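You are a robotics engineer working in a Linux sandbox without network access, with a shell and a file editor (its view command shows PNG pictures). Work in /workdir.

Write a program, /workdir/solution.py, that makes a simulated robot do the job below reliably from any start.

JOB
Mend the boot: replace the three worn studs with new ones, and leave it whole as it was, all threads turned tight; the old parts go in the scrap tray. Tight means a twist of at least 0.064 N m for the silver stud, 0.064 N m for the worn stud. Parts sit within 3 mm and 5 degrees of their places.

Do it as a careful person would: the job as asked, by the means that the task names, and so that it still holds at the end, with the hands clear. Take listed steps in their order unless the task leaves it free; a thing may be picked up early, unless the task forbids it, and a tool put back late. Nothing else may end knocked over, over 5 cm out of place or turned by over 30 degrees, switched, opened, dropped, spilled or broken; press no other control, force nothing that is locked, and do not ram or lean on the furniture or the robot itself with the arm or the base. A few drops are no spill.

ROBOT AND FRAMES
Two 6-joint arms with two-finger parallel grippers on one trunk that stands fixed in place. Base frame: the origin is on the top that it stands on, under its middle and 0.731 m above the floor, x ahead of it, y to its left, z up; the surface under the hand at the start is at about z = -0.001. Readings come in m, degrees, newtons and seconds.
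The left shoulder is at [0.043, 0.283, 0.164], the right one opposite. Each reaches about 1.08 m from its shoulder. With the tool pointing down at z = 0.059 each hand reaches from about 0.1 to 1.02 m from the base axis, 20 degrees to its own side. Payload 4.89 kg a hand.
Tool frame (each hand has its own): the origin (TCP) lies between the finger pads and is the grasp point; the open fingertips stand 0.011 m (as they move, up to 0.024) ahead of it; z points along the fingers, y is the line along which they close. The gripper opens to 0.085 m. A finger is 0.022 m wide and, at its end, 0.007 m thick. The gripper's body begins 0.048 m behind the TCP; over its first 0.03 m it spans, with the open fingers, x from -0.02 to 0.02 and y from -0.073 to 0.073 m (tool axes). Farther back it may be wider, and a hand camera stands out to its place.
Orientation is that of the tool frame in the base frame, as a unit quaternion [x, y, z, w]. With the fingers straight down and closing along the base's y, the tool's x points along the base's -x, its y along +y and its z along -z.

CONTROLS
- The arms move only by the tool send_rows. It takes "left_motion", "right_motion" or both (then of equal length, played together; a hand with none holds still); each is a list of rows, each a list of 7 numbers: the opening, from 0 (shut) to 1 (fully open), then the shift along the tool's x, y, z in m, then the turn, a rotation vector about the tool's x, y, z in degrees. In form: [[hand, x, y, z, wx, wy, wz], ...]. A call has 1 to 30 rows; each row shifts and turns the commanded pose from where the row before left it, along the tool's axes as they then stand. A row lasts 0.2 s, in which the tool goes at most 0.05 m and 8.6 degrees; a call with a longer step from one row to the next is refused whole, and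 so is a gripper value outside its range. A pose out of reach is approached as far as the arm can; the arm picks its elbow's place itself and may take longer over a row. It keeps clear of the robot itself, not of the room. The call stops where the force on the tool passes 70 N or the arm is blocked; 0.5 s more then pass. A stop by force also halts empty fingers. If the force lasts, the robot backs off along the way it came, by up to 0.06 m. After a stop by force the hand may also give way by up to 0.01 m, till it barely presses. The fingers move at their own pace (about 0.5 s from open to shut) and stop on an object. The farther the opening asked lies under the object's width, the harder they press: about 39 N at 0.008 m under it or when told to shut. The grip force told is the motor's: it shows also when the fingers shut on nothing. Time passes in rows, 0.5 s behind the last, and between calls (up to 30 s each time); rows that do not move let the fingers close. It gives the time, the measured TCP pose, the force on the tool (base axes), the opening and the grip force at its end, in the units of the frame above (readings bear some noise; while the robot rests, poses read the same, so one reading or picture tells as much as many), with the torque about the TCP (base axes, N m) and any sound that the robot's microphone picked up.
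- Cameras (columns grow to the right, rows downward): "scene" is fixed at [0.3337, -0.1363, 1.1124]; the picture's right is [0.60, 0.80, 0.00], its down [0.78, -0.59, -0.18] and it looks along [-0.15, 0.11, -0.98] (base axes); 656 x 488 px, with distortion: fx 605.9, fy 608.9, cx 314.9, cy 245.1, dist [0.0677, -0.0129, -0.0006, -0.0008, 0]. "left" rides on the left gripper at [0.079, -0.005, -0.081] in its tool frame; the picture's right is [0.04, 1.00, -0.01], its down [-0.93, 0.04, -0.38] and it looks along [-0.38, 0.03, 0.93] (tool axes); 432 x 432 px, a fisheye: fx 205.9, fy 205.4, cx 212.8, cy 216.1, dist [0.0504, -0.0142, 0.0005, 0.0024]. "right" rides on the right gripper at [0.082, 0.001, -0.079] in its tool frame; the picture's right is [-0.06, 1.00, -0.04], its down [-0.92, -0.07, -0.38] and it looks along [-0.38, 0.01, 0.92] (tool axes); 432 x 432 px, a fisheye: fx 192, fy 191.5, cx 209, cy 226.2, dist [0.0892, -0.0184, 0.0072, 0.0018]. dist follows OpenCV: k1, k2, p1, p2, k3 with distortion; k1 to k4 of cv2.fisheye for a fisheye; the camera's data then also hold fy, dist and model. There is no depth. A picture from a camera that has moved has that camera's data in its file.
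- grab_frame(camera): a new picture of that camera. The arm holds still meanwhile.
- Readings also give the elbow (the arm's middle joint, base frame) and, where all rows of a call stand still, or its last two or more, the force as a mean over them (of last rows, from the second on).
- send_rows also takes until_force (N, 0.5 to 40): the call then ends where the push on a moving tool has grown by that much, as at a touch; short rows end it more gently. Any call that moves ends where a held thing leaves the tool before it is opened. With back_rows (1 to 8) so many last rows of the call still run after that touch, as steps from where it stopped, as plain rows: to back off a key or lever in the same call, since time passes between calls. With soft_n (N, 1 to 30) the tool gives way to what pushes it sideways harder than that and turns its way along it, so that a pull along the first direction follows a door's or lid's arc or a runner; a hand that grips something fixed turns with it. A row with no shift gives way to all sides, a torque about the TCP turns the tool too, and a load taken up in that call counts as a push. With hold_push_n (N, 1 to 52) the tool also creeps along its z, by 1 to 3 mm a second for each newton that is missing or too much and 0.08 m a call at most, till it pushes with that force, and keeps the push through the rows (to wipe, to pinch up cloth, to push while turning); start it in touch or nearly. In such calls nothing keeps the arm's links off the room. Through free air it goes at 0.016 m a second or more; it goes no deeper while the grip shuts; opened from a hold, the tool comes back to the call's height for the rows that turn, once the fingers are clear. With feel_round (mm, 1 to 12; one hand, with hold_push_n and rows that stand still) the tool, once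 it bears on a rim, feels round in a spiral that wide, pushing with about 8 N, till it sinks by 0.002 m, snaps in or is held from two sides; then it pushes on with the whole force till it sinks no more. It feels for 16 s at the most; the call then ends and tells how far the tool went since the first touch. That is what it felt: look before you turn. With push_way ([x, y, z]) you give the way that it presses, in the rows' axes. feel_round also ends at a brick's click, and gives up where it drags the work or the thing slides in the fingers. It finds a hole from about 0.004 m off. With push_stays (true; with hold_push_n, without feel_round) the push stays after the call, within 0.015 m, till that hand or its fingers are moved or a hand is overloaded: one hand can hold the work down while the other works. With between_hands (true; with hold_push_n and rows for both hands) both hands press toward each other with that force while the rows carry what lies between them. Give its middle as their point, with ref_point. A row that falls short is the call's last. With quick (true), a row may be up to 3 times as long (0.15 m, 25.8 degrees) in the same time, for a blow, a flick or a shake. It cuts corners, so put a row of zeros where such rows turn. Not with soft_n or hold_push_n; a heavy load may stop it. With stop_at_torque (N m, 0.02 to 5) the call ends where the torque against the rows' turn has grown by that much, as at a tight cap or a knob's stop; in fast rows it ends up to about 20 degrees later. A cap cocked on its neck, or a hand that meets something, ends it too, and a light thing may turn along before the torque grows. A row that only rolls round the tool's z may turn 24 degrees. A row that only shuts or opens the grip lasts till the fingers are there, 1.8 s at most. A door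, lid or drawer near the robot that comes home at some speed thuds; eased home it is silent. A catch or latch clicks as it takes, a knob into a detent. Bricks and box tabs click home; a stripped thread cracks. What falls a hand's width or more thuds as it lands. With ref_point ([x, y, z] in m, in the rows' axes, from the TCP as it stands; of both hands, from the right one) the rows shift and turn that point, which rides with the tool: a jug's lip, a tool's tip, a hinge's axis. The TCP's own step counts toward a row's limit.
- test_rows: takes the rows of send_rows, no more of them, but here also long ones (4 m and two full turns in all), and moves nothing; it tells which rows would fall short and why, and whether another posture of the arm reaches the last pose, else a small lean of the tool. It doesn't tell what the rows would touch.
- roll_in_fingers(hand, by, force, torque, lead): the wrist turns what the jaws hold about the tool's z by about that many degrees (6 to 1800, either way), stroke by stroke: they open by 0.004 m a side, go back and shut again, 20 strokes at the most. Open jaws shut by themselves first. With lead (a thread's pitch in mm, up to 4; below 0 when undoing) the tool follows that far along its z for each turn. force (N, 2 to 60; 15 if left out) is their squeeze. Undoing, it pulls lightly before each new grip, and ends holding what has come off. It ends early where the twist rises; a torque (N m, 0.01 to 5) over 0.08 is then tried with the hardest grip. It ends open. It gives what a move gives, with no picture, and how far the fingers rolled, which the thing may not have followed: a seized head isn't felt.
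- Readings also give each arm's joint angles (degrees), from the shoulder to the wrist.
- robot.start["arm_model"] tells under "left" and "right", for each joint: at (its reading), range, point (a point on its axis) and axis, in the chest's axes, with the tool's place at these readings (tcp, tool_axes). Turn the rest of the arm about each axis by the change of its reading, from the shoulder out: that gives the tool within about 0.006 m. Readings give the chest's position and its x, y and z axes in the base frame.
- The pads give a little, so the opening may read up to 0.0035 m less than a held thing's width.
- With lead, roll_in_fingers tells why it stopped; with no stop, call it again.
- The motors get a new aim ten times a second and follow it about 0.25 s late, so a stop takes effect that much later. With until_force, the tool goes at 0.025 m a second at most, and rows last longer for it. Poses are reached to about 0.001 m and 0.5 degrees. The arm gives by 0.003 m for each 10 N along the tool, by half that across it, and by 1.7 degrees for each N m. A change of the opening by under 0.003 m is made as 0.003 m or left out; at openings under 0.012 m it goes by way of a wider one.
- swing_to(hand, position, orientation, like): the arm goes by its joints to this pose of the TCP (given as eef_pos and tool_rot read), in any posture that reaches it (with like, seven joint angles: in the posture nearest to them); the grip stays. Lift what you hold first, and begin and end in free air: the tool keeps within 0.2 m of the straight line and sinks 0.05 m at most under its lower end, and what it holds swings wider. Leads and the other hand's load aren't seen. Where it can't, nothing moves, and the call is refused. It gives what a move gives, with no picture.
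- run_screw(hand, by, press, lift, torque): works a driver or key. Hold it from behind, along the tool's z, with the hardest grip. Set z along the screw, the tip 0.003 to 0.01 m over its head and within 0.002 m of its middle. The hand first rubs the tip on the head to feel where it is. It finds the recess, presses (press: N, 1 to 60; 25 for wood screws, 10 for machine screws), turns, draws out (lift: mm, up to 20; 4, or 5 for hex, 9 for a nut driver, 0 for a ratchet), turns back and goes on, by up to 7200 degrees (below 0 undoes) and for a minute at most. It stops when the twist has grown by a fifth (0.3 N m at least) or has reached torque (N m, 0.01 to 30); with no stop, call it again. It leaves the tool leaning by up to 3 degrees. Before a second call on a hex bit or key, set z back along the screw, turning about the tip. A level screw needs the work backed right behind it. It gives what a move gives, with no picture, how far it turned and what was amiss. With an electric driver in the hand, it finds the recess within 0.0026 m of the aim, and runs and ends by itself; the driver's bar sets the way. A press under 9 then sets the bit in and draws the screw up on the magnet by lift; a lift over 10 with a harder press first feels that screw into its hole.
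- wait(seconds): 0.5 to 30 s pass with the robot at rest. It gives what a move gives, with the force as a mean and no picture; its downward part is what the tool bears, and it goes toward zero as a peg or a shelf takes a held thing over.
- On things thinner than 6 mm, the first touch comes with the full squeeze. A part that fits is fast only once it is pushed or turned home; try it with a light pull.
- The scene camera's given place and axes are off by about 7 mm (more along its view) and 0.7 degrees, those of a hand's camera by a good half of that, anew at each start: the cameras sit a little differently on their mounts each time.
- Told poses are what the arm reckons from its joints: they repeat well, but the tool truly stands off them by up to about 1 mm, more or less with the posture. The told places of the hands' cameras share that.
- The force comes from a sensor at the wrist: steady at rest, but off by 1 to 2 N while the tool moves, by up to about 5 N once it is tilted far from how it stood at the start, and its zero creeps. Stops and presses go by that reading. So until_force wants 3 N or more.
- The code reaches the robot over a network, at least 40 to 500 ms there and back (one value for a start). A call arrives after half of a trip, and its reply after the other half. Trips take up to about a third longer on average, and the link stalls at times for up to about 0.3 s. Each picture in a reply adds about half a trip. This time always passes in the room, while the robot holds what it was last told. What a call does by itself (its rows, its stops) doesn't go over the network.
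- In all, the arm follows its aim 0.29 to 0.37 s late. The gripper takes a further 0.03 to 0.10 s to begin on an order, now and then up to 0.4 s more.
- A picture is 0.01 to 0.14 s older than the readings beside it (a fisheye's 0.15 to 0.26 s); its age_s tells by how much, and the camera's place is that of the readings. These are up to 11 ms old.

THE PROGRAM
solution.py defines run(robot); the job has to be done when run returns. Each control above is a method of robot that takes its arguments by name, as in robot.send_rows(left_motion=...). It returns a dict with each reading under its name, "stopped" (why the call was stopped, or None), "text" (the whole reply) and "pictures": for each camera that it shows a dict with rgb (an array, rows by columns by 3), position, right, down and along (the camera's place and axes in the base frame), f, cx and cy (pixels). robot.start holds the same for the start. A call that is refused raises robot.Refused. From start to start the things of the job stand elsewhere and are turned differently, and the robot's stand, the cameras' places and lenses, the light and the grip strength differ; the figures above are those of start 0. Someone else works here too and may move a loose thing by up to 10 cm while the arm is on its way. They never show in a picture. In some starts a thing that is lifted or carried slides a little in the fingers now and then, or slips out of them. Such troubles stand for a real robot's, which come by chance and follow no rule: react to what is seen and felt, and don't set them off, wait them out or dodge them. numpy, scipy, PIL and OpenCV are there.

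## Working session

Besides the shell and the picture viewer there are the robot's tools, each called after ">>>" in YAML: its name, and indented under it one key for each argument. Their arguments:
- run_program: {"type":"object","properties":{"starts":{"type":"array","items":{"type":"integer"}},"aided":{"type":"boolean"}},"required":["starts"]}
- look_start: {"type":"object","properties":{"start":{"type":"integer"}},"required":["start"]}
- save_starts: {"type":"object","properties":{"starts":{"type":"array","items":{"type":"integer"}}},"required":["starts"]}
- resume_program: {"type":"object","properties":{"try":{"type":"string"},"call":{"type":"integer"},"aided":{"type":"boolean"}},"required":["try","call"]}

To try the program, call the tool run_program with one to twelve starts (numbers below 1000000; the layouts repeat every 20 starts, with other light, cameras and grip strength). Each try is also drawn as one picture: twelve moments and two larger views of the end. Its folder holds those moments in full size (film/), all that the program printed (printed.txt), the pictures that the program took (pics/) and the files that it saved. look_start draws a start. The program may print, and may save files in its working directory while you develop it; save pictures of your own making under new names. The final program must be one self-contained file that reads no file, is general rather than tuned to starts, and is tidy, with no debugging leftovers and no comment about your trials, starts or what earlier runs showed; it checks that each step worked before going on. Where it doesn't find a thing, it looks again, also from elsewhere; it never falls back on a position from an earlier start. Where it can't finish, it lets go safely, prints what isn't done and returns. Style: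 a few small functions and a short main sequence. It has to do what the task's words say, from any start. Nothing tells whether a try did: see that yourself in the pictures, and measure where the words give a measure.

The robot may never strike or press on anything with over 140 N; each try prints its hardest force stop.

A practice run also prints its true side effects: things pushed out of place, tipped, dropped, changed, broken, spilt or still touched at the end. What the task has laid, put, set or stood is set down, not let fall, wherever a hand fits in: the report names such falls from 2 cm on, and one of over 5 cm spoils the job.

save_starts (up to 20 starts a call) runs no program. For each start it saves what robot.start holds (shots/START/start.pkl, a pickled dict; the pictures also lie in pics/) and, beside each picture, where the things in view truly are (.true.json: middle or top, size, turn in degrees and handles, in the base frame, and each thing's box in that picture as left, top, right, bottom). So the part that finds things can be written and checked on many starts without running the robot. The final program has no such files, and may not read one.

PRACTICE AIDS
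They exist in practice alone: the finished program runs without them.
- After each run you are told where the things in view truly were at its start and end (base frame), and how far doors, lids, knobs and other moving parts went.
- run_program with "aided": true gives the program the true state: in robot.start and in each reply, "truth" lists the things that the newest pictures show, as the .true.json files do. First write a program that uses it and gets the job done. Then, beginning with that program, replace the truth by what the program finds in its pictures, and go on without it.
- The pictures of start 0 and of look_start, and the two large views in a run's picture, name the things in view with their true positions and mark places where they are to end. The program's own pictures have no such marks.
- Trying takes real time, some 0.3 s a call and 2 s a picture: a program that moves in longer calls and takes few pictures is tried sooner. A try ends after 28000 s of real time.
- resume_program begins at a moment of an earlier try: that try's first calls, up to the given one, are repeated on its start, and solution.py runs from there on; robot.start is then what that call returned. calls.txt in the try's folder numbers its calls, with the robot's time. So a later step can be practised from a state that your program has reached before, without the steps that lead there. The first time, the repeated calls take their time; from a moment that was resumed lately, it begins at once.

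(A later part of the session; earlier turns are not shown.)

```bash
cd /workdir && ls && wc -l src/*.py && cat build.sh && cat src/00_head.py src/10_geom.py src/20_camera.py
```

```text
build.sh
data
dev
pics
runs
shots
solution.py
src
start0
tmp
   14 src/00_head.py
  185 src/10_geom.py
   58 src/20_camera.py
  180 src/30_see.py
  146 src/40_arm.py
  172 src/50_plan.py
  241 src/60_survey.py
  182 src/70_handle.py
  140 src/80_screw.py
   45 src/90_main.py
 1363 total
#!/bin/sh
cd /workdir; cat src/*.py dev/log.py ${1:-dev/e0.py} dev/wrap.py > solution.py; python3 -c "import solution"
"""Replace the three worn studs of an upturned boot.

The right arm is stowed upright and the left arm does the work. Each worn stud is unscrewed and set
in the scrap tray. A new stud that lies on its side is first stood in the stud block, so that it can
be taken from above, screwed in and tightened. Lengths are in metres and angles in degrees.
"""
import collections
import itertools

import cv2
import numpy as np
from scipy import ndimage, optimize
from scipy.spatial.transform import Rotation

# The shapes of the things. A stud's height is counted from the underside of its hexagon.
FLATS, CORNERS, HEX_HEIGHT, STUD_HEIGHT = 0.0153, 0.0177, 0.009, 0.018
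MIDDLE = 0.0056                          # the height of a standing stud's outline
NEW_STUDS = 3
ATTEMPTS = 20
TIPPED = 21                              # how far a lying stud may tip on to its cone
THREAD_RADIUS, THREAD_LENGTH, PITCH, TURNS = 0.0025, 0.006, 0.0008, 6
STUD_OUTLINE = np.array([[x, s * y] for x, y in ((-10.5, 2.5), (-4.5, 8.85), (4.5, 8.85), (13.5, 4.2))
                         for s in (-1, 1)]) / 1000
BLOCK_SIZE, BLOCK_HOLES = (0.15, 0.05, 0.018), (-0.0475, 0.0, 0.0475)
TRAY_SIZE, TRAY_FLOOR = (0.13, 0.09, 0.022), 0.004
SOLE_HEIGHT, SEAT_HEIGHT = 0.140, 0.147
STAND = (-0.142, -0.06, 0), (0.078, 0.06, 0.013)
SEATS = np.array([[-0.098, -0.0205], [-0.098, 0.0205], [0.0284, -0.0292], [0.0284, 0.0292],
                  [0.088, -0.0258], [0.088, 0.0202]])
SOLE = np.array([[-140, 0], [-131, -24], [-105, -35], [-25, -31], [10, -37], [50, -49], [95, -46], [125, -31],
                 [140, -3], [125, 24], [95, 41], [45, 49], [-30, 38], [-105, 37], [-131, 25]]) / 1000

FINGERTIP = 0.0237                      # ahead of the TCP while the jaws are on a stud
PAD_WIDTH = 0.022
WIDE, LOOSE = 0.030, 0.024                # openings that clear a stud lengthways and sideways
HOLD, FIRM = 0.012, 0.009                 # openings that hold a stud and that turn it
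HOVER = 0.025                            # the height from which the hand sinks gently
GRIP_HEIGHT = 0.0255                     # of the TCP over an upright stud's underside
GIVE = 0.0003                            # how far the arm yields to a newton
ROLL_LIMIT = 165
RESERVE = np.array([2, 2, 12, 1.5, 2, 2])  # how far from its limits each joint stays in a pose to work from
HOME = (0.36, 0.05, 0.3)
STOWING = np.array([[0, -20, 105, 85, 90, 0], [0, -42, 105, 63, 90, 0], [0, -10, 18, 8, 90, 90],
                    [40, 0, 18, 18, 90, 90], [90, 0, 18, 18, 90, 90]], float)  # the spare arm's joint angles
X, Y, Z = np.eye(3)
DOWN = np.diag([-1.0, 1.0, -1.0])


class Setback(Exception):
    """A step did not work out."""


def need(condition, complaint):
    if not condition:
        raise Setback(complaint)


def first(entry):
    return entry[0]


# ---------------------------------------------------------------- geometry

def turn(axis, angle):
    return cv2.Rodrigues(np.radians(angle) * axis)[0]


def pose(position=(0, 0, 0), rotation=np.eye(3)):
    frame = np.eye(4)
    frame[:3, :3], frame[:3, 3] = rotation, position
    return frame


def spun(axis, angle):
    return pose(rotation=turn(axis, angle))


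def lifted(frame, height):
    return pose(height * Z) @ frame


def apply(frame, points):
    return np.asarray(points) @ frame[:3, :3].T + frame[:3, 3]


def within(frame, points):
    return (points - frame[:3, 3]) @ frame[:3, :3]


def heading(vector):
    return np.degrees(np.arctan2(vector[1], vector[0]))


def gap(a, b):
    """Level distance between two points."""
    return np.hypot(a[0] - b[0], a[1] - b[1])


def between(a, b, share):
    swing = Rotation.from_matrix(a[:3, :3].T @ b[:3, :3]).as_rotvec()
    return pose(a[:3, 3] + share * (b[:3, 3] - a[:3, 3]),
                a[:3, :3] @ Rotation.from_rotvec(share * swing).as_matrix())


def beads(a, b, radius, count):
    """Spheres (x, y, z, radius) along a line."""
    return np.column_stack([np.linspace(a, b, count), np.full(count, radius)])


def box(frame, low, high, rounding=0.0):
    low, high = np.array(low, float), np.array(high, float)
    return np.linalg.inv(frame @ pose((low + high) / 2)), (high - low) / 2, rounding


class Obstacles:
    """A set of boxes to keep away from."""

    def __init__(self, boxes):
        self.frames, self.halves, self.roundings = (np.array(part) for part in zip(*boxes))

    def distance(self, points):
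        local = points @ self.frames[:, :3, :3].transpose(0, 2, 1) + self.frames[:, None, :3, 3]
        out = np.abs(local) - self.halves[:, None]
        distance = np.linalg.norm(np.maximum(out, 0), axis=2) + np.minimum(out.max(axis=2), 0)
        return (distance - self.roundings[:, None]).min(axis=0)


class Linkage:
    """Kinematics of one arm, in the elbow-up posture that it starts in."""

    def __init__(self, start, side):
        model = start["arm_model"][side]
        point, axis = np.array(model["point"]), np.array(model["axis"])
        flat = point - np.outer(point @ axis[1], axis[1])
        self.sign = 1 if side == "right" else -1
        self.base = point[0] + start["chest position"]
        self.upper, self.fore = np.linalg.norm(flat[3] - flat[1]), np.linalg.norm(flat[4] - flat[3])
        self.offset = abs((point[5] - point[0]) @ axis[1])
        self.wrist = abs((point[6] - point[5]) @ axis[5])
        self.hand = abs((model["tcp"] - point[5]) @ axis[6])
        self.limits = np.clip(np.transpose(model["range"])[:, [0, 1, 3, 4, 5, 6]] + [[1], [-1]],
                              [-360, -360, 15, -26, 24, -360], [360, 360, 165, 166, 156, 360])

    def chain(self, q):
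        """The tool's pose, the elbow, the forearm's end and the sideways axis of the arm."""
        plane = turn(Z, self.sign * q[0])
        elbow = self.base + plane @ turn(Y, q[1]) @ Z * self.upper
        end = elbow + plane @ turn(Y, q[1] + q[2]) @ Z * self.fore
        wrist = plane @ turn(Y, q[1] + q[2] - q[3])
        axes = wrist @ turn(X, self.sign * (90 - q[4])) @ DOWN @ turn(Z, self.sign * q[5])
        side = self.sign * plane @ Y
        tcp = end + side * self.offset + wrist @ X * self.wrist + axes @ Z * self.hand
        return pose(tcp, axes), elbow, end, side

    def joints(self, tool, margin=0.0):
        """The joint angles for a pose of the tool, or None where it is out of reach."""
        centre = tool[:3, 3] - tool[:3, 2] * self.hand - self.base
        if np.hypot(*centre[:2]) < 1.2 * self.offset:
            return None
        yaw = heading(centre) - self.sign * np.degrees(np.arcsin(self.offset / np.hypot(*centre[:2])))
        plane = turn(Z, -yaw)
        pitch, lean, roll = Rotation.from_matrix(plane @ tool[:3, :3] @ DOWN).as_euler("YXZ", degrees=True)
        ahead, _, up = plane @ centre - turn(Y, pitch) @ X * self.wrist
        cosine = (ahead ** 2 + up ** 2 - self.upper ** 2 - self.fore ** 2) / (2 * self.upper * self.fore)
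        if abs(cosine) > 1:
            return None
        bend = np.arccos(cosine)
        shoulder = np.degrees(np.arctan2(ahead, up)
                              - np.arctan2(self.fore * np.sin(bend), self.upper + self.fore * cosine))
        q = np.array([self.sign * yaw, shoulder, np.degrees(bend), shoulder + np.degrees(bend) - pitch,
                      90 - self.sign * lean, -self.sign * roll])
        return q if np.all((q - margin > self.limits[0]) & (q + margin < self.limits[1])) else None

    def roll(self, tool):
        """The wrist's angle in a pose, growing as a stud is screwed in; infinite out of reach."""
        q = self.joints(tool)
        return np.inf if q is None else self.sign * q[5]

    def spheres(self, q):
        """Spheres that cover the links, which reach well beyond their joints."""
        tool, elbow, end, side = self.chain(q)
        knuckle, centre = end + side * self.offset, apply(tool, -Z * self.hand)
        return np.vstack([beads(self.base + side * self.offset, elbow + side * self.offset, 0.085, 6),
                          beads(elbow, elbow, 0.08, 1), beads(elbow, end + 0.08 * (end - elbow), 0.066, 10),
                          beads(end - side * 0.03, knuckle + side * 0.02, 0.058, 5),
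                          beads(knuckle + 0.3 * (knuckle - centre), centre, 0.058, 4)])


def hand_spheres(opening, camera):
    """Spheres that cover the gripper and its camera, in the tool's frame."""
    half = opening / 2
    tips = [[x, s * (half + 0.0035), FINGERTIP - 0.0035, 0.004] for s in (-1, 1) for x in (-0.0075, 0, 0.0075)]
    fingers = [[x, s * (half + 0.007), z, 0.008] for s in (-1, 1) for x in (-0.004, 0.004) for z in (0.008, -0.005)]
    links = [[0, s * y, z, 0.02] for s in (-1, 1) for y, z in ((0.032, -0.03), (0.044, -0.05), (0.054, -0.072))]
    body = [[0, 0, z, 0.044] for z in (-0.09, -0.125, -0.16, -0.2, -0.26)]
    plug = [[-0.052, y, z, 0.009] for y in (-0.015, 0.015) for z in (-0.092, -0.12)]
    return np.array(tips + fingers + links + body + plug + [[*apply(camera, -0.02 * Z), 0.027]])


# ---------------------------------------------------------------- seeing

class Camera:
    """A hand's fisheye camera; points are in the tool's frame."""

    def __init__(self, data, tool):
        axes = Rotation.from_matrix(np.column_stack([data["right"], data["down"], data["along"]]))
        self.lens, self.mount = data, np.linalg.inv(tool) @ pose(data["position"], axes.as_matrix())
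        self.calibrated = False

    def pixels(self, points):
        x, y, z = np.moveaxis(within(self.mount, points), -1, 0)
        radius = np.hypot(x, y) + 1e-12
        angle = np.arctan2(radius, z)
        scale = angle * np.polyval([*self.lens["dist"][3::-1], 1], angle ** 2) / radius
        return np.stack([self.lens["f"] * x * scale + self.lens["cx"],
                         self.lens["fy"] * y * scale + self.lens["cy"]], -1)

    def shows(self, pixels, margin=3):
        """Whether pixels lie in the part of the picture that the hand leaves free."""
        u, v = np.moveaxis(pixels, -1, 0)
        fingers = self.pixels([0.016, 0, FINGERTIP])[1]
        return ((np.hypot(u - self.lens["cx"], v - self.lens["cy"]) < 1.1 * self.lens["f"] - margin)
                & (np.minimum(u, v) > margin) & (u < len(self.lens["rgb"][0]) - margin) & (v < fingers - margin))


class Picture:
    """A hand camera's picture, with its colours taken against the mostly grey scene."""

    def __init__(self, rgb, camera, tool):
        self.camera, self.tool, self.eye = camera, tool, (tool @ camera.mount)[:3, 3]
        logs = np.log(np.asarray(rgb, np.float32) + 8)
        self.free = camera.shows(np.dstack(np.indices(logs.shape[:2])[::-1]))
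        logs -= np.median(logs[self.free], axis=0)
        red, green, blue = cv2.split(logs)
        self.light, self.warm, self.yellow = (red + green + blue) / 3, red - blue, green - blue

    def pixels(self, points):
        return self.camera.pixels(within(self.tool, points))

    def shows(self, points, margin=3):
        return self.camera.shows(self.pixels(points), margin)

    def slant(self, point):
        """The tangent of the angle at which a point is seen, from straight above."""
        return gap(self.eye, point) / (self.eye[2] - point[2])

    def at(self, image, points):
        """An image's values at a two-dimensional array of points."""
        return cv2.remap(image, self.pixels(points).astype(np.float32), None, cv2.INTER_LINEAR)


def grid(centre, reach, step):
    """A level square of points."""
    line = np.arange(-round(reach / step), round(reach / step) + 1) * step
    return centre + line[:, None, None] * X + line[None, :, None] * Y
```

```bash
cd /workdir && cat src/30_see.py
```

```text
def disc(radius, inner=-1.0):
    distance = np.linalg.norm(grid(0, radius, 1), axis=2)
    return (distance <= radius) & (distance > inner)


def table_map(picture, height, step=0.002):
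    """Points of the work space at a height, and which of them are in the picture."""
    points = grid(np.array([0.25, 0, height]), 0.48, step)
    points = points[np.abs(points[:, 0, 0] - 0.25) < 0.32]
    return points, picture.shows(points)


def specks(image, radius):
    """How far an image rises above all straight strokes of twice that length that fit under it."""
    strokes = [(np.abs(grid(0, radius, 1) @ turn(Z, yaw) @ X) <= 0.5) & disc(radius) for yaw in range(0, 180, 15)]
    return image - np.max([cv2.morphologyEx(image, cv2.MORPH_OPEN, np.uint8(s)) for s in strokes], axis=0)


def find_knobs(picture, ground):
    """(score, point) of all that is as small as a stud and stands out from a level ground."""
    points = grid(np.array([*picture.eye[:2], ground + FLATS / 2]), picture.eye[2] - ground, 0.002)
    light, seen = cv2.GaussianBlur(picture.at(picture.light, points), (0, 0), 0.8), picture.shows(points)
    score = seen * cv2.GaussianBlur(specks(light, 5) + specks(-light, 5) / 2, (0, 0), 1.5)
    found = (score == ndimage.maximum_filter(score, 11)) & (score > np.median(score[seen]) + 0.025)
    return list(zip(score[found], points[found]))


def find_box(picture, table, size):
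    """The frame of the wooden block or of the red tray, and whether all of it was seen."""
    points, seen = table_map(picture, table + 0.6 * size[2])
    warm, yellow = (cv2.blur(picture.at(image, points), (3, 3)) for image in (picture.warm, picture.yellow))
    mask = ndimage.binary_opening(seen & (warm > 0.3) & ((yellow > 0.33 * warm) == (size == BLOCK_SIZE)), disc(2.5))
    labels, count = ndimage.label(mask)
    areas = np.bincount(labels.ravel())[1:] * 0.002 ** 2
    if not count or areas.max() < 0.15 * size[0] * size[1]:
        return None, False
    middle, sides, angle = cv2.minAreaRect(points[labels == areas.argmax() + 1][:, :2].astype(np.float32))
    excess = np.sort(sides)[::-1] - size[:2]
    frame = pose([*middle, table], turn(Z, (angle + 90 * (sides[0] < sides[1])) % 180))
    return frame, -0.008 < excess.min() and excess.max() < 0.02


def find_spot(picture, image, point, radius, reach):
    """The middle and the depth of a round patch near a point, where the image is lower than around it."""
    points = grid(point, reach + 2 * radius, radius / 10)
    patch = picture.at(image, points)
    inner = cv2.filter2D(patch, -1, disc(7) / disc(7).sum())
    outer = ndimage.percentile_filter(patch, 30, footprint=disc(15.2, 14.8))
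    score = np.where(np.linalg.norm(points - point, axis=2) <= reach, outer - inner, -np.inf)
    best = np.unravel_index(score.argmax(), score.shape)
    middle, depth = points[best], max(score[best], 1e-6)
    share = np.clip(2 - 3 * (patch - inner[best]) / depth, 0, 1) + 1e-9
    for _ in range(4):
        weight = share * (np.linalg.norm(points - middle, axis=2) < 1.5 * radius)
        middle = np.tensordot(weight, points, 2) / weight.sum()
    return middle, depth


def fit_edges(picture, edges, places, yaws, width):
    """The level frame, among places and yaws, in which a model's edges show best, and its score.

    An edge is (start, end, sign): to its left the thing is brighter (1), darker (-1) or either (0).
    """
    starts, ends, signs = (np.array(part) for part in zip(*edges))
    shares = np.linspace(0, 1, 2 + 84 // len(edges))[1:-1]
    points = np.vstack([starts + share * (ends - starts) for share in shares])
    left, signs = np.tile(np.cross(Z, ends - starts), (len(shares), 1)), np.tile(signs, len(shares))
    left *= width / np.linalg.norm(left, axis=1, keepdims=True)
    light, scores = np.where(picture.free, picture.light, np.nan), []
    for yaw in yaws:
        inside, outside = (picture.at(light, places[:, None] + apply(spun(Z, yaw), points + side))
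                           for side in (left, -left))
        step = np.nan_to_num(np.tanh((inside - outside) / 0.1))
        scores.append(np.where(signs, signs * step, 0.7 * np.abs(step)).mean(axis=1))
    i, j = np.unravel_index(np.argmax(scores), np.shape(scores))
    return pose(places[j], turn(Z, yaws[i])), scores[i][j]


def refit_edges(picture, edges, frame, width):
    places = grid(frame[:3, 3], 1.5 * width, width / 5).reshape(-1, 3)
    return fit_edges(picture, edges, places, heading(frame[:3, 0]) + np.arange(-8, 9), width)


def find_boot(picture, table):
    """The boot's frame, from the outline of its pale sole; or None."""
    corners = np.column_stack([SOLE, np.full(len(SOLE), SOLE_HEIGHT)])
    edges = [(a, b, 1) for a, b in zip(corners, np.roll(corners, -1, axis=0))]
    edges += [((x + 0.011 * s, y - 0.005 * s, SEAT_HEIGHT), (x + 0.011 * s, y + 0.005 * s, SEAT_HEIGHT), -1)
              for x, y in SEATS for s in (-1, 1)]
    points, seen = table_map(picture, table + SOLE_HEIGHT, 0.005)
    light = ndimage.grey_closing(picture.at(picture.light, points), 5)
    ridge = cv2.GaussianBlur(seen * np.tanh(ndimage.white_tophat(light, 19) / 0.15), (0, 0), 5)
    places = points[ridge >= np.percentile(ridge, 93)] - SOLE_HEIGHT * Z
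    rough = [fit_edges(picture, edges, places, np.arange(yaw, yaw + 180, 4), 0.006)[0] for yaw in (0, 180)]
    boot, score = max((refit_edges(picture, edges, frame, 0.003) for frame in rough), key=lambda fit: fit[1])
    return boot if score > 0.6 and picture.shows(apply(boot, corners)).mean() > 0.8 else None


def find_wall(picture, table):
    """A frame on the wall behind the table, from the dark crease at its foot; or None."""
    edges = [((0.01 * s, -0.1 * s, 0), (0.01 * s, 0.1 * s, 0), -1) for s in (-1, 1)]
    places = np.linspace([0.55, picture.eye[1], table], [0.85, picture.eye[1], table], 100)
    wall, score = fit_edges(picture, edges, places, np.arange(-12, 13), 0.01)
    return wall @ pose(-0.015 * X) if score > 0.5 else None


def fit_lines(picture, lines, places, yaws):
    """The score and the level frame, among places and yaws, in which the picture's grain best follows some lines."""
    detail = cv2.GaussianBlur(picture.light, (0, 0), 0.6) - cv2.GaussianBlur(picture.light, (0, 0), 2.6) / 2
    slope = np.dstack(np.gradient(detail)) @ [1j, 1]
    grain = np.complex64(slope ** 2 / (np.abs(slope) ** 2 + 0.012 ** 2))[..., None].view(np.float32)
    samples = np.array([(point, point + (end - start) / 100) for start, end in lines
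                        for point in np.linspace(start, end, int(gap(start, end) / 0.0011) + 2)[1:-1]])
    places, scores = places.reshape(-1, 3), []
    for yaw in yaws:
        points = samples @ turn(Z, yaw).T
        way = np.diff(picture.pixels(places.mean(axis=0) + points), axis=1)[:, 0] @ [1, 1j]
        across = picture.at(grain, places[:, None] + points[:, 0]) @ [1, 1j] * (np.abs(way) / way) ** 2
        scores.append(-across.real.mean(axis=1))
    i, j = np.unravel_index(np.argmax(scores), np.shape(scores))
    return scores[i][j], pose(places[j], turn(Z, yaws[i]))


def find_upright(picture, point, reach):
    """An upright stud near a point: a score, and its frame on top of the hexagon, x to a corner.

    Its middle is where the picture is most alike in six sectors.
    """
    profile = [(r, 0, np.interp(r, (0.0045, 0.0075), (0.008, 0))) for r in np.arange(0.002, 0.0106, 0.0007)]
    skin = np.vstack([apply(spun(Z, yaw), profile) for yaw in np.arange(0, 360, 7.5)])
    for reach, step in ((reach, 0.0005), (0.0005, 0.0001)):
        places = grid(point, reach, step).reshape(-1, 3)
        sectors = picture.at(picture.light - picture.warm, places[:, None] + skin).reshape(len(places), 6, -1)
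        likeness = sectors.mean(axis=1).var(axis=1) / (sectors.var(axis=(1, 2)) + 1e-3)
        point = places[likeness.argmax()]
    corners = [turn(Z, yaw) @ X * CORNERS / 2 for yaw in range(0, 361, 60)]
    score, frame = fit_lines(picture, zip(corners, corners[1:]), point, range(60))
    return score * likeness.max(), frame


def find_lying(picture, point, reach):
    """A stud lying near a point: a score, its level frame (in the hexagon's middle, x to the tip) and its pitch."""
    a, b, h, r = CORNERS / 4, FLATS / 2, HEX_HEIGHT / 2, THREAD_RADIUS
    foot, tip = -h - THREAD_LENGTH, STUD_HEIGHT - h
    flank = np.array([((h, a, b), (-h, a, b)), ((h, 2 * a, 0), (-h, 2 * a, 0)), ((h, 0, b), (h, a, b)),
                      ((-h, 0, b), (-h, a, b)), ((-h, a, b), (-h, 2 * a, 0)), ((-h, a, -b), (-h, 2 * a, 0)),
                      ((-h, r, 0), (foot, r, 0)), ((h, 0.0074, 0), (tip - 0.001, 0.0048, 0)),
                      ((tip, 0.003, 0.002), (tip, 0, 0.003))])
    fits, ends = [], np.outer([6.5, 8.5, -6.5, -8.5], X / 1000)[None]
    for pitch, rarity in ((0, 0), (TIPPED, 0.03)):
        lines = np.vstack([flank, flank * (1 - 2 * Y)]) @ turn(Y, pitch).T
        _, rough = fit_lines(picture, lines, grid(point, reach, 0.0008), range(0, 360, 8))
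        for flip in (0, 180):
            score, frame = fit_lines(picture, lines, grid(rough[:3, 3], 0.0045, 0.00025),
                                     heading(rough[:3, 0]) + flip + np.arange(-9, 10, 1.5))
            dark_thread = picture.at(picture.light + picture.warm, apply(frame, ends))[0] @ [2, 2, -2, -2]
            fits.append((score + 0.08 * np.tanh(dark_thread) - rarity, frame, pitch))
    return max(fits, key=first)


def is_covered(picture, hole):
    """Whether there is something grey over a hole of the wooden block."""
    return find_spot(picture, picture.warm, hole + MIDDLE * Z, 0.008, 0.005)[1] > 0.2


def find_scrap(picture, tray):
    """The worn studs in the tray, whose hue is yellower than its red."""
    points = grid(apply(tray, (TRAY_FLOOR + HEX_HEIGHT) * Z), 0.08, 0.001)
    inside = np.all(2 * np.abs(within(tray, points)[..., :2]) < np.subtract(TRAY_SIZE[:2], 0.016), axis=2)
    warm, yellow = (cv2.GaussianBlur(picture.at(image, points), (0, 0), 3) for image in (picture.warm, picture.yellow))
    hue = yellow / np.maximum(warm, 0.3)
    hue = inside * (hue - np.median(hue[inside]))
    return [point for point in points[(hue == ndimage.maximum_filter(hue, 21)) & (hue > 0.24)] if is_brown(picture, point)]


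def is_brown(picture, point):
    """Whether a stud at a point has the colour of the worn ones."""
    return np.percentile(picture.at(picture.warm - picture.light, grid(point, 0.004, 0.001)), 10) > 0.6
```

```bash
cd /workdir && cat src/40_arm.py src/50_plan.py
```

```text
# ---------------------------------------------------------------- moving

def row_move(row):
    return pose(row[1:4], Rotation.from_rotvec(row[4:], degrees=True).as_matrix())


def row_count(a, b):
    """How many rows it takes from one pose to another at full speed."""
    angle = np.degrees(np.arccos(np.clip((np.trace(a[:3, :3].T @ b[:3, :3]) - 1) / 2, -1, 1)))
    return max(np.linalg.norm(b[:3, 3] - a[:3, 3]) / 0.045, angle / 8)


class Arm:
    """One arm: its readings and its moves."""

    def __init__(self, robot, side):
        self.robot, self.side, self.reply = robot, side, robot.start
        self.linkage = Linkage(robot.start, side)
        self.aim, self.opening, self.unloaded = self.tool, min(self.width, 0.085), 0.0
        self.camera = Camera(robot.start["pictures"][side], self.tool)

    def read(self, name):
        return np.array(self.reply[f"{self.side}_{name}"])

    @property
    def tool(self):
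        return pose(self.read("eef_pos"), Rotation.from_quat(self.read("tool_rot")).as_matrix())

    @property
    def joints(self):
        return self.read("joint angles")[[0, 1, 3, 4, 5, 6]]

    @property
    def width(self):
        return float(self.read("gripper_width"))

    @property
    def force(self):
        return self.read("mean force" if f"{self.side}_mean force" in self.reply else "ft_force")

    @property
    def roll(self):
        """The wrist's angle, growing as a stud is screwed in."""
        return self.linkage.sign * self.joints[5]

    @property
    def twisting(self):
        """The torque against screwing in."""
        return self.read("wrist_torque")[2]

    @property
    def holding(self):
        return self.read("finger_force") > 4 and self.width > self.opening + 0.0015

    def row(self, shift=(0, 0, 0), swing=(0, 0, 0)):
        return [round(self.opening / 0.085, 4), *map(float, shift), *map(float, swing)]

    def row_between(self, start, goal):
        """The row from one pose to another, in the steps of 0.1 mm that the controls take."""
        move = np.linalg.inv(start) @ goal
        return self.row(np.round(move[:3, 3], 4), np.round(Rotation.from_matrix(move[:3, :3]).as_rotvec(degrees=True), 2))

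    def rest(self, count=2):
        return [self.row()] * count

    def jaws(self, opening):
        self.opening = opening
        return [self.row()]

    def twist(self, angle, advance=0.0, pace=23.5):
        """Rows that roll the tool about its axis."""
        count = max(1, int(np.ceil(abs(angle) / pace)))
        steps = np.diff(np.round(np.linspace(0, advance, count + 1), 4))
        return [self.row((0, 0, step), (0, 0, angle / count)) for step in steps]

    def rows_through(self, path, speed=1.0):
        rows, here = [], self.aim
        for start, goal in zip([here] + path, path):
            count = int(np.ceil(row_count(start, goal) / speed + 1e-6))
            for i in range(count):
                rows.append(self.row_between(here, between(start, goal, (i + 1) / count)))
                here = here @ row_move(rows[-1])
        return rows

    def send(self, rows, **options):
        """Play the rows and keep track of the pose that they command; returns why they were stopped, or None."""
        for batch in (rows[i:i + 30] for i in range(0, len(rows), 30)):
            self.reply = self.robot.send_rows(**{f"{self.side}_motion": batch}, **options)
            stop = self.reply["stopped"] or ("out of reach" if "out of reach" in self.reply["text"] else None)
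            for row in batch:
                self.aim = self.aim @ row_move(row)
            if not stop and "until_force" in options and self.tool[2, 3] > self.aim[2, 3] + 0.002:
                stop = "a touch"  # one that comes after the last row is not told
            if stop or "hold_push_n" in options or gap(self.aim[:3, 3], self.tool[:3, 3]) > 0.003:
                self.aim = lifted(self.tool, 0 if stop else -GIVE * options.get("hold_push_n", 0))
            if stop:
                return stop
        return None

    def can_follow(self, path):
        """Whether the controls, which keep the robot off itself, would take a path."""
        path = path[::len(path) // 28 + 1] + path[-1:]
        rows = [self.row_between(start, goal) for start, goal in zip([self.aim] + path, path)]
        return "short" not in self.robot.test_rows(**{f"{self.side}_motion": rows})["text"]

    def follow(self, path, speed=1.0):
        stop = self.send(self.rows_through(path, min(speed, 0.5) if self.holding else speed))
        need(not stop, stop)

    def rise(self):
        self.follow([lifted(self.aim, HOVER)], 0.2)

    def lower(self, goal, beyond=0.0):
        """Sink to a pose, or beyond it; returns how far above it something was met, or None."""
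        self.unloaded = self.force[2]
        heights = [*np.arange(self.aim[2, 3] - goal[2, 3], 0.004, -0.004), *np.arange(0.003, -beyond, -0.001), -beyond]
        stop = self.send(self.rows_through([lifted(goal, height) for height in heights]), until_force=3.5)
        need(not stop or not ("left the tool" in stop or "out of reach" in stop), stop)
        return self.tool[2, 3] - goal[2, 3] if stop else None

    def sweep(self, start, goal):
        """Poses, each within a row of the last, along a straight line in joint space."""
        count = int(np.abs(goal - start).max() / 0.8) + 2
        fine = [self.linkage.chain(q)[0] for q in np.linspace(start, goal, count)]
        path = [fine[0]]
        for this, following in zip(fine[1:], fine[2:]):
            if row_count(path[-1], following) > 0.97:
                path.append(this)
        return path[1:] + [fine[-1]]

    def look(self):
        self.reply = self.robot.wait(seconds=0.5)
        if row_count(self.aim, self.tool) > 0.05:
            self.aim = self.tool
        return Picture(self.robot.grab_frame(camera=self.side)["pictures"][self.side]["rgb"], self.camera, self.tool)


def stow(arm, spare):
    """Make way, then draw the spare arm in, stand it upright and turn its shoulder away from the work."""
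    if np.abs(spare.joints - STOWING[-1]).max() > 5:
        arm.follow([pose([0.4, max(arm.tool[1, 3], 0.1), 0.33], DOWN)])
        for q in STOWING:
            spare.follow(spare.sweep(spare.joints, q))
    need(np.abs(spare.joints - STOWING[-1]).max() <= 5, "the spare arm did not reach its place")


class Bench:
    """What is known of the table and the things on it."""

    def __init__(self, spare):
        self.height, self.wall = -0.005, pose(0.6 * X)
        self.boot = self.tray = self.block = None
        self.seats = ["unseen"] * len(SEATS)        # then "worn", "empty", "fitted" or "tight"
        self.filled = set(range(len(BLOCK_HOLES)))  # the holes of the block that hold a stud
        self.loose, self.scrapped = [], []          # where studs lie about, and where worn ones lie in the tray
        self.tried = []                             # the grips that have been tried on loose studs
        self.spare_base = spare.linkage.base * (1 - Z)
        foot, base = pose(self.spare_base), pose()
        self.fixed = [box(pose(s[:3]), 0 * Z, 0 * Z, s[3]) for s in spare.linkage.spheres(STOWING[-1])[:9]] + [
            box(foot, 0 * Z, 0.17 * Z, 0.066), box(foot, -0.01 * Z, -0.01 * Z, 0.078),
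            box(spare.linkage.chain(STOWING[-1])[0], -0.25 * Z, -0.08 * Z, 0.11),
            # the robot's mast: its foot, its bracket and its leaning pole
            box(base, (-0.015, 0, 0), (-0.015, 0, 0.04), 0.053),
            box(base, (-0.12, -0.026, 0.083), (0.076, 0.026, 0.114)),
            box(pose(0.11 * Z, turn(Y, -14)), 0 * Z, Z, 0.025),
            # all that lies to either side of the work space
            box(base, (-1, -1, 0), (1, -0.5, 1)), box(base, (0.18, 0.38, 0), (1, 1, 0.15))]

    def obstacles(self, without=None):
        """Everything in the way, leaving out a stud at the given point."""
        boxes = self.fixed + [box(pose(), (-1, -1, -1), (1, 1, self.height)), box(self.wall, (0, -1, 0), (1, 1, 1)),
                              box(self.wall, (-0.28, -1, 0.745), (1, 1, 1))]
        studs = self.loose + [point + 0.004 * Z for point in self.scrapped]
        if self.boot is not None:
            sole = SOLE_HEIGHT
            boxes += [box(self.boot, *STAND),
                      box(self.boot, (-0.125, -0.028, 0), (0, 0.028, sole - 0.01), 0.01),
                      box(self.boot, (0.005, -0.038, 0.07), (0.095, 0.036, sole - 0.01), 0.01),
                      box(self.boot, (0.09, -0.025, 0.1), (0.132, 0.02, sole - 0.01), 0.01)]
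            studs += [self.seat(i) + 0.008 * Z for i in range(len(SEATS))]
        if self.block is not None:
            boxes += [box(self.block, np.multiply(BLOCK_SIZE, (-0.5, -0.5, 0)), np.multiply(BLOCK_SIZE, (0.5, 0.5, 1)))]
            studs += [self.hole(i) + 0.008 * Z for i in self.filled]
        if self.tray is not None:
            x, y, rim = np.multiply(TRAY_SIZE, (0.5, 0.5, 1)) - 0.002
            boxes += [box(self.tray, low, high, 0.002) for s in (-1, 1) for low, high in (
                ((s * x, -y, 0), (s * x, y, rim)), ((-x, s * y, 0), (x, s * y, rim)))]
        return Obstacles(boxes + [box(pose(p), 0 * Z, 0 * Z, 0.012) for p in studs
                                  if without is None or np.linalg.norm(p - without) > 0.015])

    def grounds(self):
        """The heights of all that a stud can lie on."""
        return self.height + np.array([0, TRAY_FLOOR, STAND[1][2], BLOCK_SIZE[2], SOLE_HEIGHT])

    def ground(self, point):
        """The height of what lies under a point."""
        local = within(self.boot, point)[:2]
        over = [True, self.in_tray(point), np.all((local > STAND[0][:2]) & (local < STAND[1][:2])),
                np.all(2 * np.abs(within(self.block, point)[:2]) < BLOCK_SIZE[:2]),
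                point[2] > 0.1 and cv2.pointPolygonTest(np.float32(SOLE), tuple(local), False) > 0]
        return self.grounds()[over].max()

    def in_tray(self, point):
        return np.all(2 * np.abs(within(self.tray, point)[:2]) < TRAY_SIZE[:2])

    def missing(self):
        """How many of the studs are not accounted for."""
        return NEW_STUDS + self.seats.count("empty") - len(self.filled) - len(self.loose) - len(self.scrapped)

    def forget(self, point):
        self.loose = [other for other in self.loose if gap(other, point) > 0.012]

    def seat(self, index):
        return apply(self.boot, [*SEATS[index], SEAT_HEIGHT])

    def free_holes(self):
        return [i for i in range(len(BLOCK_HOLES)) if i not in self.filled]

    def hole(self, index):
        return apply(self.block, [BLOCK_HOLES[index], 0, BLOCK_SIZE[2]])


class Planner:
    """Finds poses and paths on which the arm and the hand keep clear of the obstacles."""

    def __init__(self, arm, bench, opening, target=None):
        self.arm, self.obstacles = arm, bench.obstacles(target)
        self.hand = hand_spheres(opening, arm.camera.mount)

    def room(self, tool, q=None, slack=0.0):
        """The least clearance in a pose, with the fingers taken as that much higher; negative out of reach."""
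        q = self.arm.linkage.joints(tool) if q is None else q
        if q is None:
            return -1.0
        hand = apply(tool, self.hand[:, :3]) + np.outer(self.hand[:, 2] > -0.01, slack * Z)
        links = self.arm.linkage.spheres(q)
        return (self.obstacles.distance(np.vstack([hand, links[:, :3]])) - [*self.hand[:, 3], *links[:, 3]]).min()

    def can_land(self, tool, least=0.0015):
        """Whether the hand can sink from above to a pose with its fingers on the ground."""
        over = lifted(tool, HOVER)
        q = self.arm.linkage.joints(over, RESERVE)
        return q is not None and self.room(tool, slack=least + 0.002) > least and self.room(over, q) > least

    def exits(self, tool):
        """Poses in free air that can be reached from a pose by going up or backing off."""
        found, least = [], min(self.room(tool), 0.004) - 0.002
        for way in (Z, (Z - tool[:3, 2]) / 2, -tool[:3, 2]):
            for i in range(31):
                here = pose(way * 0.01 * i) @ tool
                room = self.room(here)
                if room < least or (i and here[2, 3] > 0.36):
                    break
                if room > 0.015 and i % 3 == 0:
                    found.append(here)
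            if found and found[-1][2, 3] > 0.22:
                break
        return sorted(found, key=lambda here: here[2, 3])

    def clear(self, start, end, at_first=0.014):
        """Whether the straight line between two sets of joint angles runs through free air, or soon gets there."""
        count = int(np.abs((end - start) * [1, 1, 1, 0.5, 0.5, 0.2]).max()) + 2
        return all(self.room(self.arm.linkage.chain(q)[0], q) > min(0.014, at_first + 0.002 * i)
                   for i, q in enumerate(np.linspace(start, end, count)))

    def route(self, goal):
        """A clear path from where the tool is to a pose, or None."""
        outs, ins = self.exits(self.arm.aim), self.exits(goal)
        for height in np.arange(0, 0.37, 0.04) if outs and ins else ():
            out, over = (next((p for p in poses if p[2, 3] >= height), poses[-1]) for poses in (outs, ins))
            start, end = map(self.arm.linkage.joints, (out, over))
            if self.clear(start, end):
                return [out, out] + self.arm.sweep(start, end) + [over, goal]
        return None

    def retreat(self):
        """Move out into the open over the table, by way of any posture that is clear."""
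        arm, chance, out = self.arm, np.random.default_rng(0), self.exits(self.arm.aim)[-1:]
        start, end = arm.linkage.joints(out[0]) if out else arm.joints, arm.linkage.joints(pose(HOME, DOWN))
        room = self.room(arm.linkage.chain(start)[0], start)
        for spread in np.linspace(0, 50, 400):
            via = np.clip((start + end) / 2 + spread * chance.normal(size=6), *arm.linkage.limits)
            if self.clear(start, via, room - 0.001) and self.clear(via, end):
                path = 2 * out + arm.sweep(start, via) + arm.sweep(via, end)
                if arm.can_follow(path):
                    return arm.follow(path)
        raise Setback("the arm has no clear way out")

    def ranked(self, options, least=0.003):
        """Of (cost, pose) pairs, the poses that can be taken: the roomiest and nearest first."""
        scored = []
        for cost, tool in options:
            q = self.arm.linkage.joints(tool, RESERVE)
            room = -1.0 if q is None else self.room(tool, q)
            if room > least:
                scored.append((cost + 0.008 / min(room, 0.02) + np.abs(q - self.arm.joints).max() / 400, tool))
        return [tool for _, tool in sorted(scored, key=first)]

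    def go(self, options, least=0.003, sink=0.0):
        """Move to the best of the poses that there is a path to and that it can sink from; returns it, or None."""
        tools = self.ranked(options, least)[:25]
        for tool in tools:
            path = self.route(tool)
            if path and self.arm.can_follow(path + [lifted(tool, -sink)]):
                self.arm.follow(path)
                return tool
        if tools and np.linalg.norm(self.arm.aim[:3, 3] - HOME) > 0.02:
            self.retreat()
            return self.go(options, least, sink)
        return None

    def hover(self, options, least=0.0015):
        """Move to just above the best of the poses that the hand can sink to; returns it, or None."""
        over = self.go([(cost + sum(0.3 for more in (2, 4) if not self.can_land(tool, more * least)), lifted(tool, HOVER))
                        for cost, tool in options if self.can_land(tool, least)], least, HOVER + 0.003)
        return None if over is None else lifted(over, -HOVER)
```

```bash
cd /workdir && cat src/60_survey.py
```

```text
# ---------------------------------------------------------------- finding things

Stud = collections.namedtuple("Stud", "frame pitch worn")  # a loose stud; a pitch of 90 is one on end
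UPRIGHT = [(0, turn(Z, yaw) @ DOWN) for yaw in range(0, 360, 30)]
TOUR = np.array([(0.27, 0.02, 0.42), (0.22, -0.2, 0.32), (0.14, -0.02, 0.3), (0.15, -0.25, 0.22), (0.4, -0.12, 0.3),
                 (0.4, 0.16, 0.32), (0.16, 0.2, 0.32), (0.36, -0.36, 0.26), (0.55, 0.0, 0.26), (0.55, -0.28, 0.26),
                 (0.03, -0.17, 0.26), (0.32, 0.27, 0.32), (0.03, 0.15, 0.26)])


def look(arm, bench):
    """Take a picture, and note where it shows the tray and the block, if that is news or seen from above."""
    def noted(known, size):
        found, whole = find_box(picture, bench.height, size)
        if not whole or known is None:
            return found if whole else known
        if gap(found[:3, 3], known[:3, 3]) < 0.012 and picture.slant(found[:3, 3]) > 0.3:
            return known
        return found @ spun(Z, 180 * (found[:3, 0] @ known[:3, 0] < 0))

    picture = arm.look()
    bench.tray, bench.block = noted(bench.tray, TRAY_SIZE), noted(bench.block, BLOCK_SIZE)
    return picture


def try_view(arm, bench, point, distance, attitudes=UPRIGHT):
    """Look at a point from about that far above it, or from as near to that as there is room; None if there is none."""
    planner, options, camera = Planner(arm, bench, arm.width), [], arm.camera
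    for farther, aside in itertools.product((0, 0.03, 0.07, 0.12, 0.17), grid(0, 0.2, 0.2).reshape(-1, 3)):
        eye = point + (distance + farther) * (Z + aside)
        if planner.obstacles.distance(np.linspace(point, eye, 20)[4:]).min() > 0.008:
            for cost, axes in attitudes:
                tool = pose(eye - axes @ camera.mount[:3, 3], axes)
                if camera.shows(camera.pixels(within(tool, point)), 25):
                    options.append((cost + 15 * farther + 4 * np.linalg.norm(aside), tool))
    return None if planner.go(options, 0.008) is None else look(arm, bench)


def view(arm, bench, point, distance, attitudes=UPRIGHT):
    picture = try_view(arm, bench, point, distance, attitudes)
    need(picture, "the camera has no clear way")
    return picture


def tour(arm, bench, stops=TOUR):
    """Pictures of the table, from one place after another."""
    return filter(None, (try_view(arm, bench, stop - 0.15 * Z, 0.15) for stop in stops))


def survey(arm, bench):
    """Look over the table until the boot, the block and the tray have been seen."""
    seen = np.zeros(3, bool)
    for picture in tour(arm, bench):
        boot = find_boot(picture, bench.height)
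        if boot is not None and (bench.boot is None or np.abs(apply(boot - bench.boot, STAND)).max() > 0.01):
            bench.boot = boot
        seen |= [boot is not None] + [find_box(picture, bench.height, size)[1] for size in (TRAY_SIZE, BLOCK_SIZE)]
        if seen.all():
            return
    raise Setback("the boot, the stud block or the tray was not found")


def spot_worn(picture, seat, reach):
    """The middle of a worn stud's hexagon near a seat, or None."""
    middle, depth = find_spot(picture, np.exp(picture.light - picture.warm), seat + MIDDLE * Z, 0.008, reach)
    return middle if depth > 0.2 and is_brown(picture, middle) else None


def sight_worn(arm, bench):
    """(picture, seat, pixel) of the worn studs, seen from all round."""
    picture = view(arm, bench, apply(bench.boot, SEAT_HEIGHT * Z), 0.26)
    worn = [i for i in range(len(SEATS)) if spot_worn(picture, bench.seat(i), 0.016) is not None]
    need(len(worn) == NEW_STUDS, "the three worn studs were not seen")
    sightings = []
    for k, yaw in enumerate(range(-210, 90, 40)):
        lean, distance = (28, 0, -28, 0)[k % 4], (0.13, 0.24, 0.13, 0.135)[k % 4]
        attitudes = [(abs(by) / 30 + 3 * less, turn(Z, yaw + by) @ DOWN @ turn(X, lean * (1 - less)))
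                     for by in (-20, 0, 20) for less in (0, 0.5, 1)]
        picture = try_view(arm, bench, bench.seat(worn[k * len(worn) // 8]), distance, attitudes)
        for i in worn:
            if picture and picture.shows(bench.seat(i), 25) and picture.slant(bench.seat(i)) < 0.7:
                middle = spot_worn(picture, bench.seat(i), 0.02)
                if middle is not None:
                    sightings.append((picture, i, picture.pixels(middle)))
    need(len(sightings) >= 8, "the worn studs were not seen from enough sides")
    return sightings


def adjust(arm, bench, sightings, height_known):
    """Fit the camera's seat on the hand and the boot's exact place to the sightings."""
    mount, boot = arm.camera.mount, bench.boot

    def misfit(v):
        arm.camera.mount = mount @ pose(v[:3], Rotation.from_rotvec(v[3:6]).as_matrix())
        bench.boot = boot @ pose(v[6:9], Rotation.from_rotvec(v[9] * Z).as_matrix())
        errors = [p.pixels(bench.seat(i) + MIDDLE * Z) - pixel for p, i, pixel in sightings]
        return np.concatenate([*errors, 50 * v[:3], 30 * v[3:6], [2e4 * height_known * (bench.boot[2, 3] - bench.height)]])

    fit = optimize.least_squares(misfit, np.zeros(10), x_scale=0.001, loss="soft_l1", f_scale=0.5)
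    agreed = np.percentile(np.abs(fit.fun), 90) < 1.5
    misfit(fit.x * agreed)
    print('cal', len(sightings), np.percentile(np.abs(fit.fun), [50, 90, 100]).round(2), 'height', bench.boot[2, 3])  # DEBUG
    need(agreed, "the views of the boot do not agree")
    bench.height = bench.boot[2, 3]


def calibrate(arm, bench):
    """Find the wall, and how the camera truly sits, from views of the worn studs and a touch on the table."""
    wall = find_wall(view(arm, bench, np.array([0.42, -0.1, 0.17]), 0.19, [(0, turn(Z, -90) @ DOWN)]), bench.height)
    bench.wall = bench.wall if wall is None else wall
    sightings = sight_worn(arm, bench)
    adjust(arm, bench, sightings, False)
    height = touch_table(arm, bench, bench.boot[:3, 3] + 0.15 * X, 0)
    arm.rise()
    need(abs(height) < 0.005, "the table is not where it was seen")
    bench.height += height
    adjust(arm, bench, sightings, True)
    arm.camera.calibrated = True
    print('boot err')  # DEBUG


def knobs(picture, bench):
    """The points of the work space where a picture may show an unknown stud, the clearest first."""
    obstacles = bench.obstacles()
    found = [(-score, point) for ground in bench.grounds() if ground < picture.eye[2] - 0.1
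             for score, point in find_knobs(picture, ground)
             if point[0] > -0.11 and point[1] < 0.31 and bench.ground(point) == ground
             and obstacles.distance(np.linspace(point + 0.003 * Z, picture.eye, 60)).min() > 0.003]
    return [point for _, point in sorted(found, key=first)]


def examine(arm, bench, point):
    """The loose stud near a point, seen from straight above, in doubt with the hand on other sides; or None."""
    fits, attitudes = [(0.4, None)], UPRIGHT
    for _ in range(4):
        picture = try_view(arm, bench, point, 0.13, attitudes)
        bench.forget(point)
        if picture is None:
            break
        on_end = *find_upright(picture, point + 0.008 * Z, 0.01), 90
        score, frame, pitch = max(find_lying(picture, point, 0.014), on_end, key=first)
        point = frame[:3, 3]
        point[2], slant = bench.ground(point) + FLATS / 2, picture.slant(point)
        bench.forget(point)
        print('  examine', point, round(heading(frame[:3, 0])), pitch, round(score, 2), round(slant, 2))  # DEBUG
        if score < 0.33 or bench.obstacles().distance(point[None])[0] < 0.002:
            break
        fits.append((score - max(0, slant - 0.08) / 2, Stud(frame, pitch, is_brown(picture, point))))
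        if slant < 0.08 and score > 0.5:
            break
        if slant < 0.08:
            attitudes = [(-axes[:, 0] @ turn(Z, 120) @ picture.tool[:3, 0], axes) for _, axes in UPRIGHT]
    _, stud = max(fits, key=first)
    if stud:
        point = stud.frame[:3, 3]
        (bench.scrapped if stud.worn and bench.in_tray(point) else bench.loose).append(point)
    return stud


def search(arm, bench, near):
    """Look over the table, beginning near a point, until all studs are accounted for; if need be twice, and closer."""
    stops = sorted(TOUR, key=lambda stop: gap(stop, near))
    for refuted, most in (([bench.hole(i) for i in bench.free_holes()], 2), ([], 5)):
        for picture in tour(arm, bench, stops):
            for point in [point for point in knobs(picture, bench) if gap(point, arm.linkage.base) > 0.13
                          and all(gap(point, other) > 0.012 for other in refuted)][:most]:
                if not examine(arm, bench, point):
                    refuted.append(point)
                if bench.missing() <= 0:
                    return
    raise Setback("a stud was not found")


def view_box(arm, bench, frame, size):
    """A picture of the tray or the block from straight above; it is followed if it has been moved."""
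    distance = 0.16
    for _ in range(5):
        picture = view(arm, bench, apply(frame, size[2] * Z), distance)
        found, whole = find_box(picture, bench.height, size)
        if whole and distance < 0.25 and gap(found[:3, 3], frame[:3, 3]) < 0.02:
            return picture
        frame, distance = frame if found is None else found, 0.18 if whole else 0.34
    raise Setback("the tray or the stud block was not found again")


def inspect_block(arm, bench):
    """Note the block's exact place and which of its holes are filled."""
    picture = view_box(arm, bench, bench.block, BLOCK_SIZE)
    print('  block', [(round(float(find_spot(picture, picture.warm, bench.hole(i) + MIDDLE * Z, 0.008, 0.005)[1]), 2), round(float(find_upright(picture, bench.hole(i) + HEX_HEIGHT * Z, 0.005)[0]), 2)) for i in range(3)])  # DEBUG
    bench.filled = {i for i in range(len(BLOCK_HOLES)) if is_covered(picture, bench.hole(i))}
    for index in list(bench.filled):
        inspect_hole(arm, bench, index)


def inspect_hole(arm, bench, index):
    """The frame of the stud that stands in a hole of the block; if there is none, that is noted."""
    picture = view(arm, bench, bench.hole(index), 0.15)
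    score, top = find_upright(picture, bench.hole(index) + HEX_HEIGHT * Z, 0.006)
    print('  new', top[:3, 3] - bench.hole(index), round(score, 2), round(picture.slant(top[:3, 3]), 2))  # DEBUG
    if score > 0.15 and is_covered(picture, bench.hole(index)):
        return lifted(top, -HEX_HEIGHT)
    return bench.filled.remove(index)


def inspect_tray(arm, bench):
    """Note the tray's exact place and the worn studs in it."""
    picture = view_box(arm, bench, bench.tray, TRAY_SIZE)
    bench.scrapped = find_scrap(picture, bench.tray)


def inspect_seat(arm, bench, index):
    """Note what a seat of the boot holds; returns its exact frame, x to a corner of the stud on it."""
    picture = view(arm, bench, bench.seat(index), 0.15)
    score, top = find_upright(picture, bench.seat(index) + HEX_HEIGHT * Z, 0.009)
    hole, depth = find_spot(picture, picture.light - picture.warm, top[:3, 3] - HEX_HEIGHT * Z, 0.0035, 0.001)
    print('  seat', index, round(score, 2), top[:3, 3] - bench.seat(index), round(heading(top[:3, 0]) - heading(bench.boot[:3, 0])) % 60, round(depth, 2), is_brown(picture, top[:3, 3]))  # DEBUG
    need(score > 0.08, "a seat of the boot was not seen")
    if depth > 0.5:
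        bench.seats[index] = "empty"
        return pose(hole)
    if is_brown(picture, top[:3, 3]):
        bench.seats[index] = "worn"
    elif bench.seats[index] != "tight":
        bench.seats[index] = "fitted"
    return lifted(top, -HEX_HEIGHT)


def take_stock(arm, bench, near):
    """Look afresh where everything is; loose studs are first looked for near a point."""
    survey(arm, bench)
    if not arm.camera.calibrated:
        calibrate(arm, bench)
    for index in range(len(SEATS)):
        inspect_seat(arm, bench, index)
    inspect_tray(arm, bench)
    inspect_block(arm, bench)
    for point in list(bench.loose):
        examine(arm, bench, point)
    if bench.missing() > 0:
        search(arm, bench, bench.block[:3, 3] if near is None else near)
```

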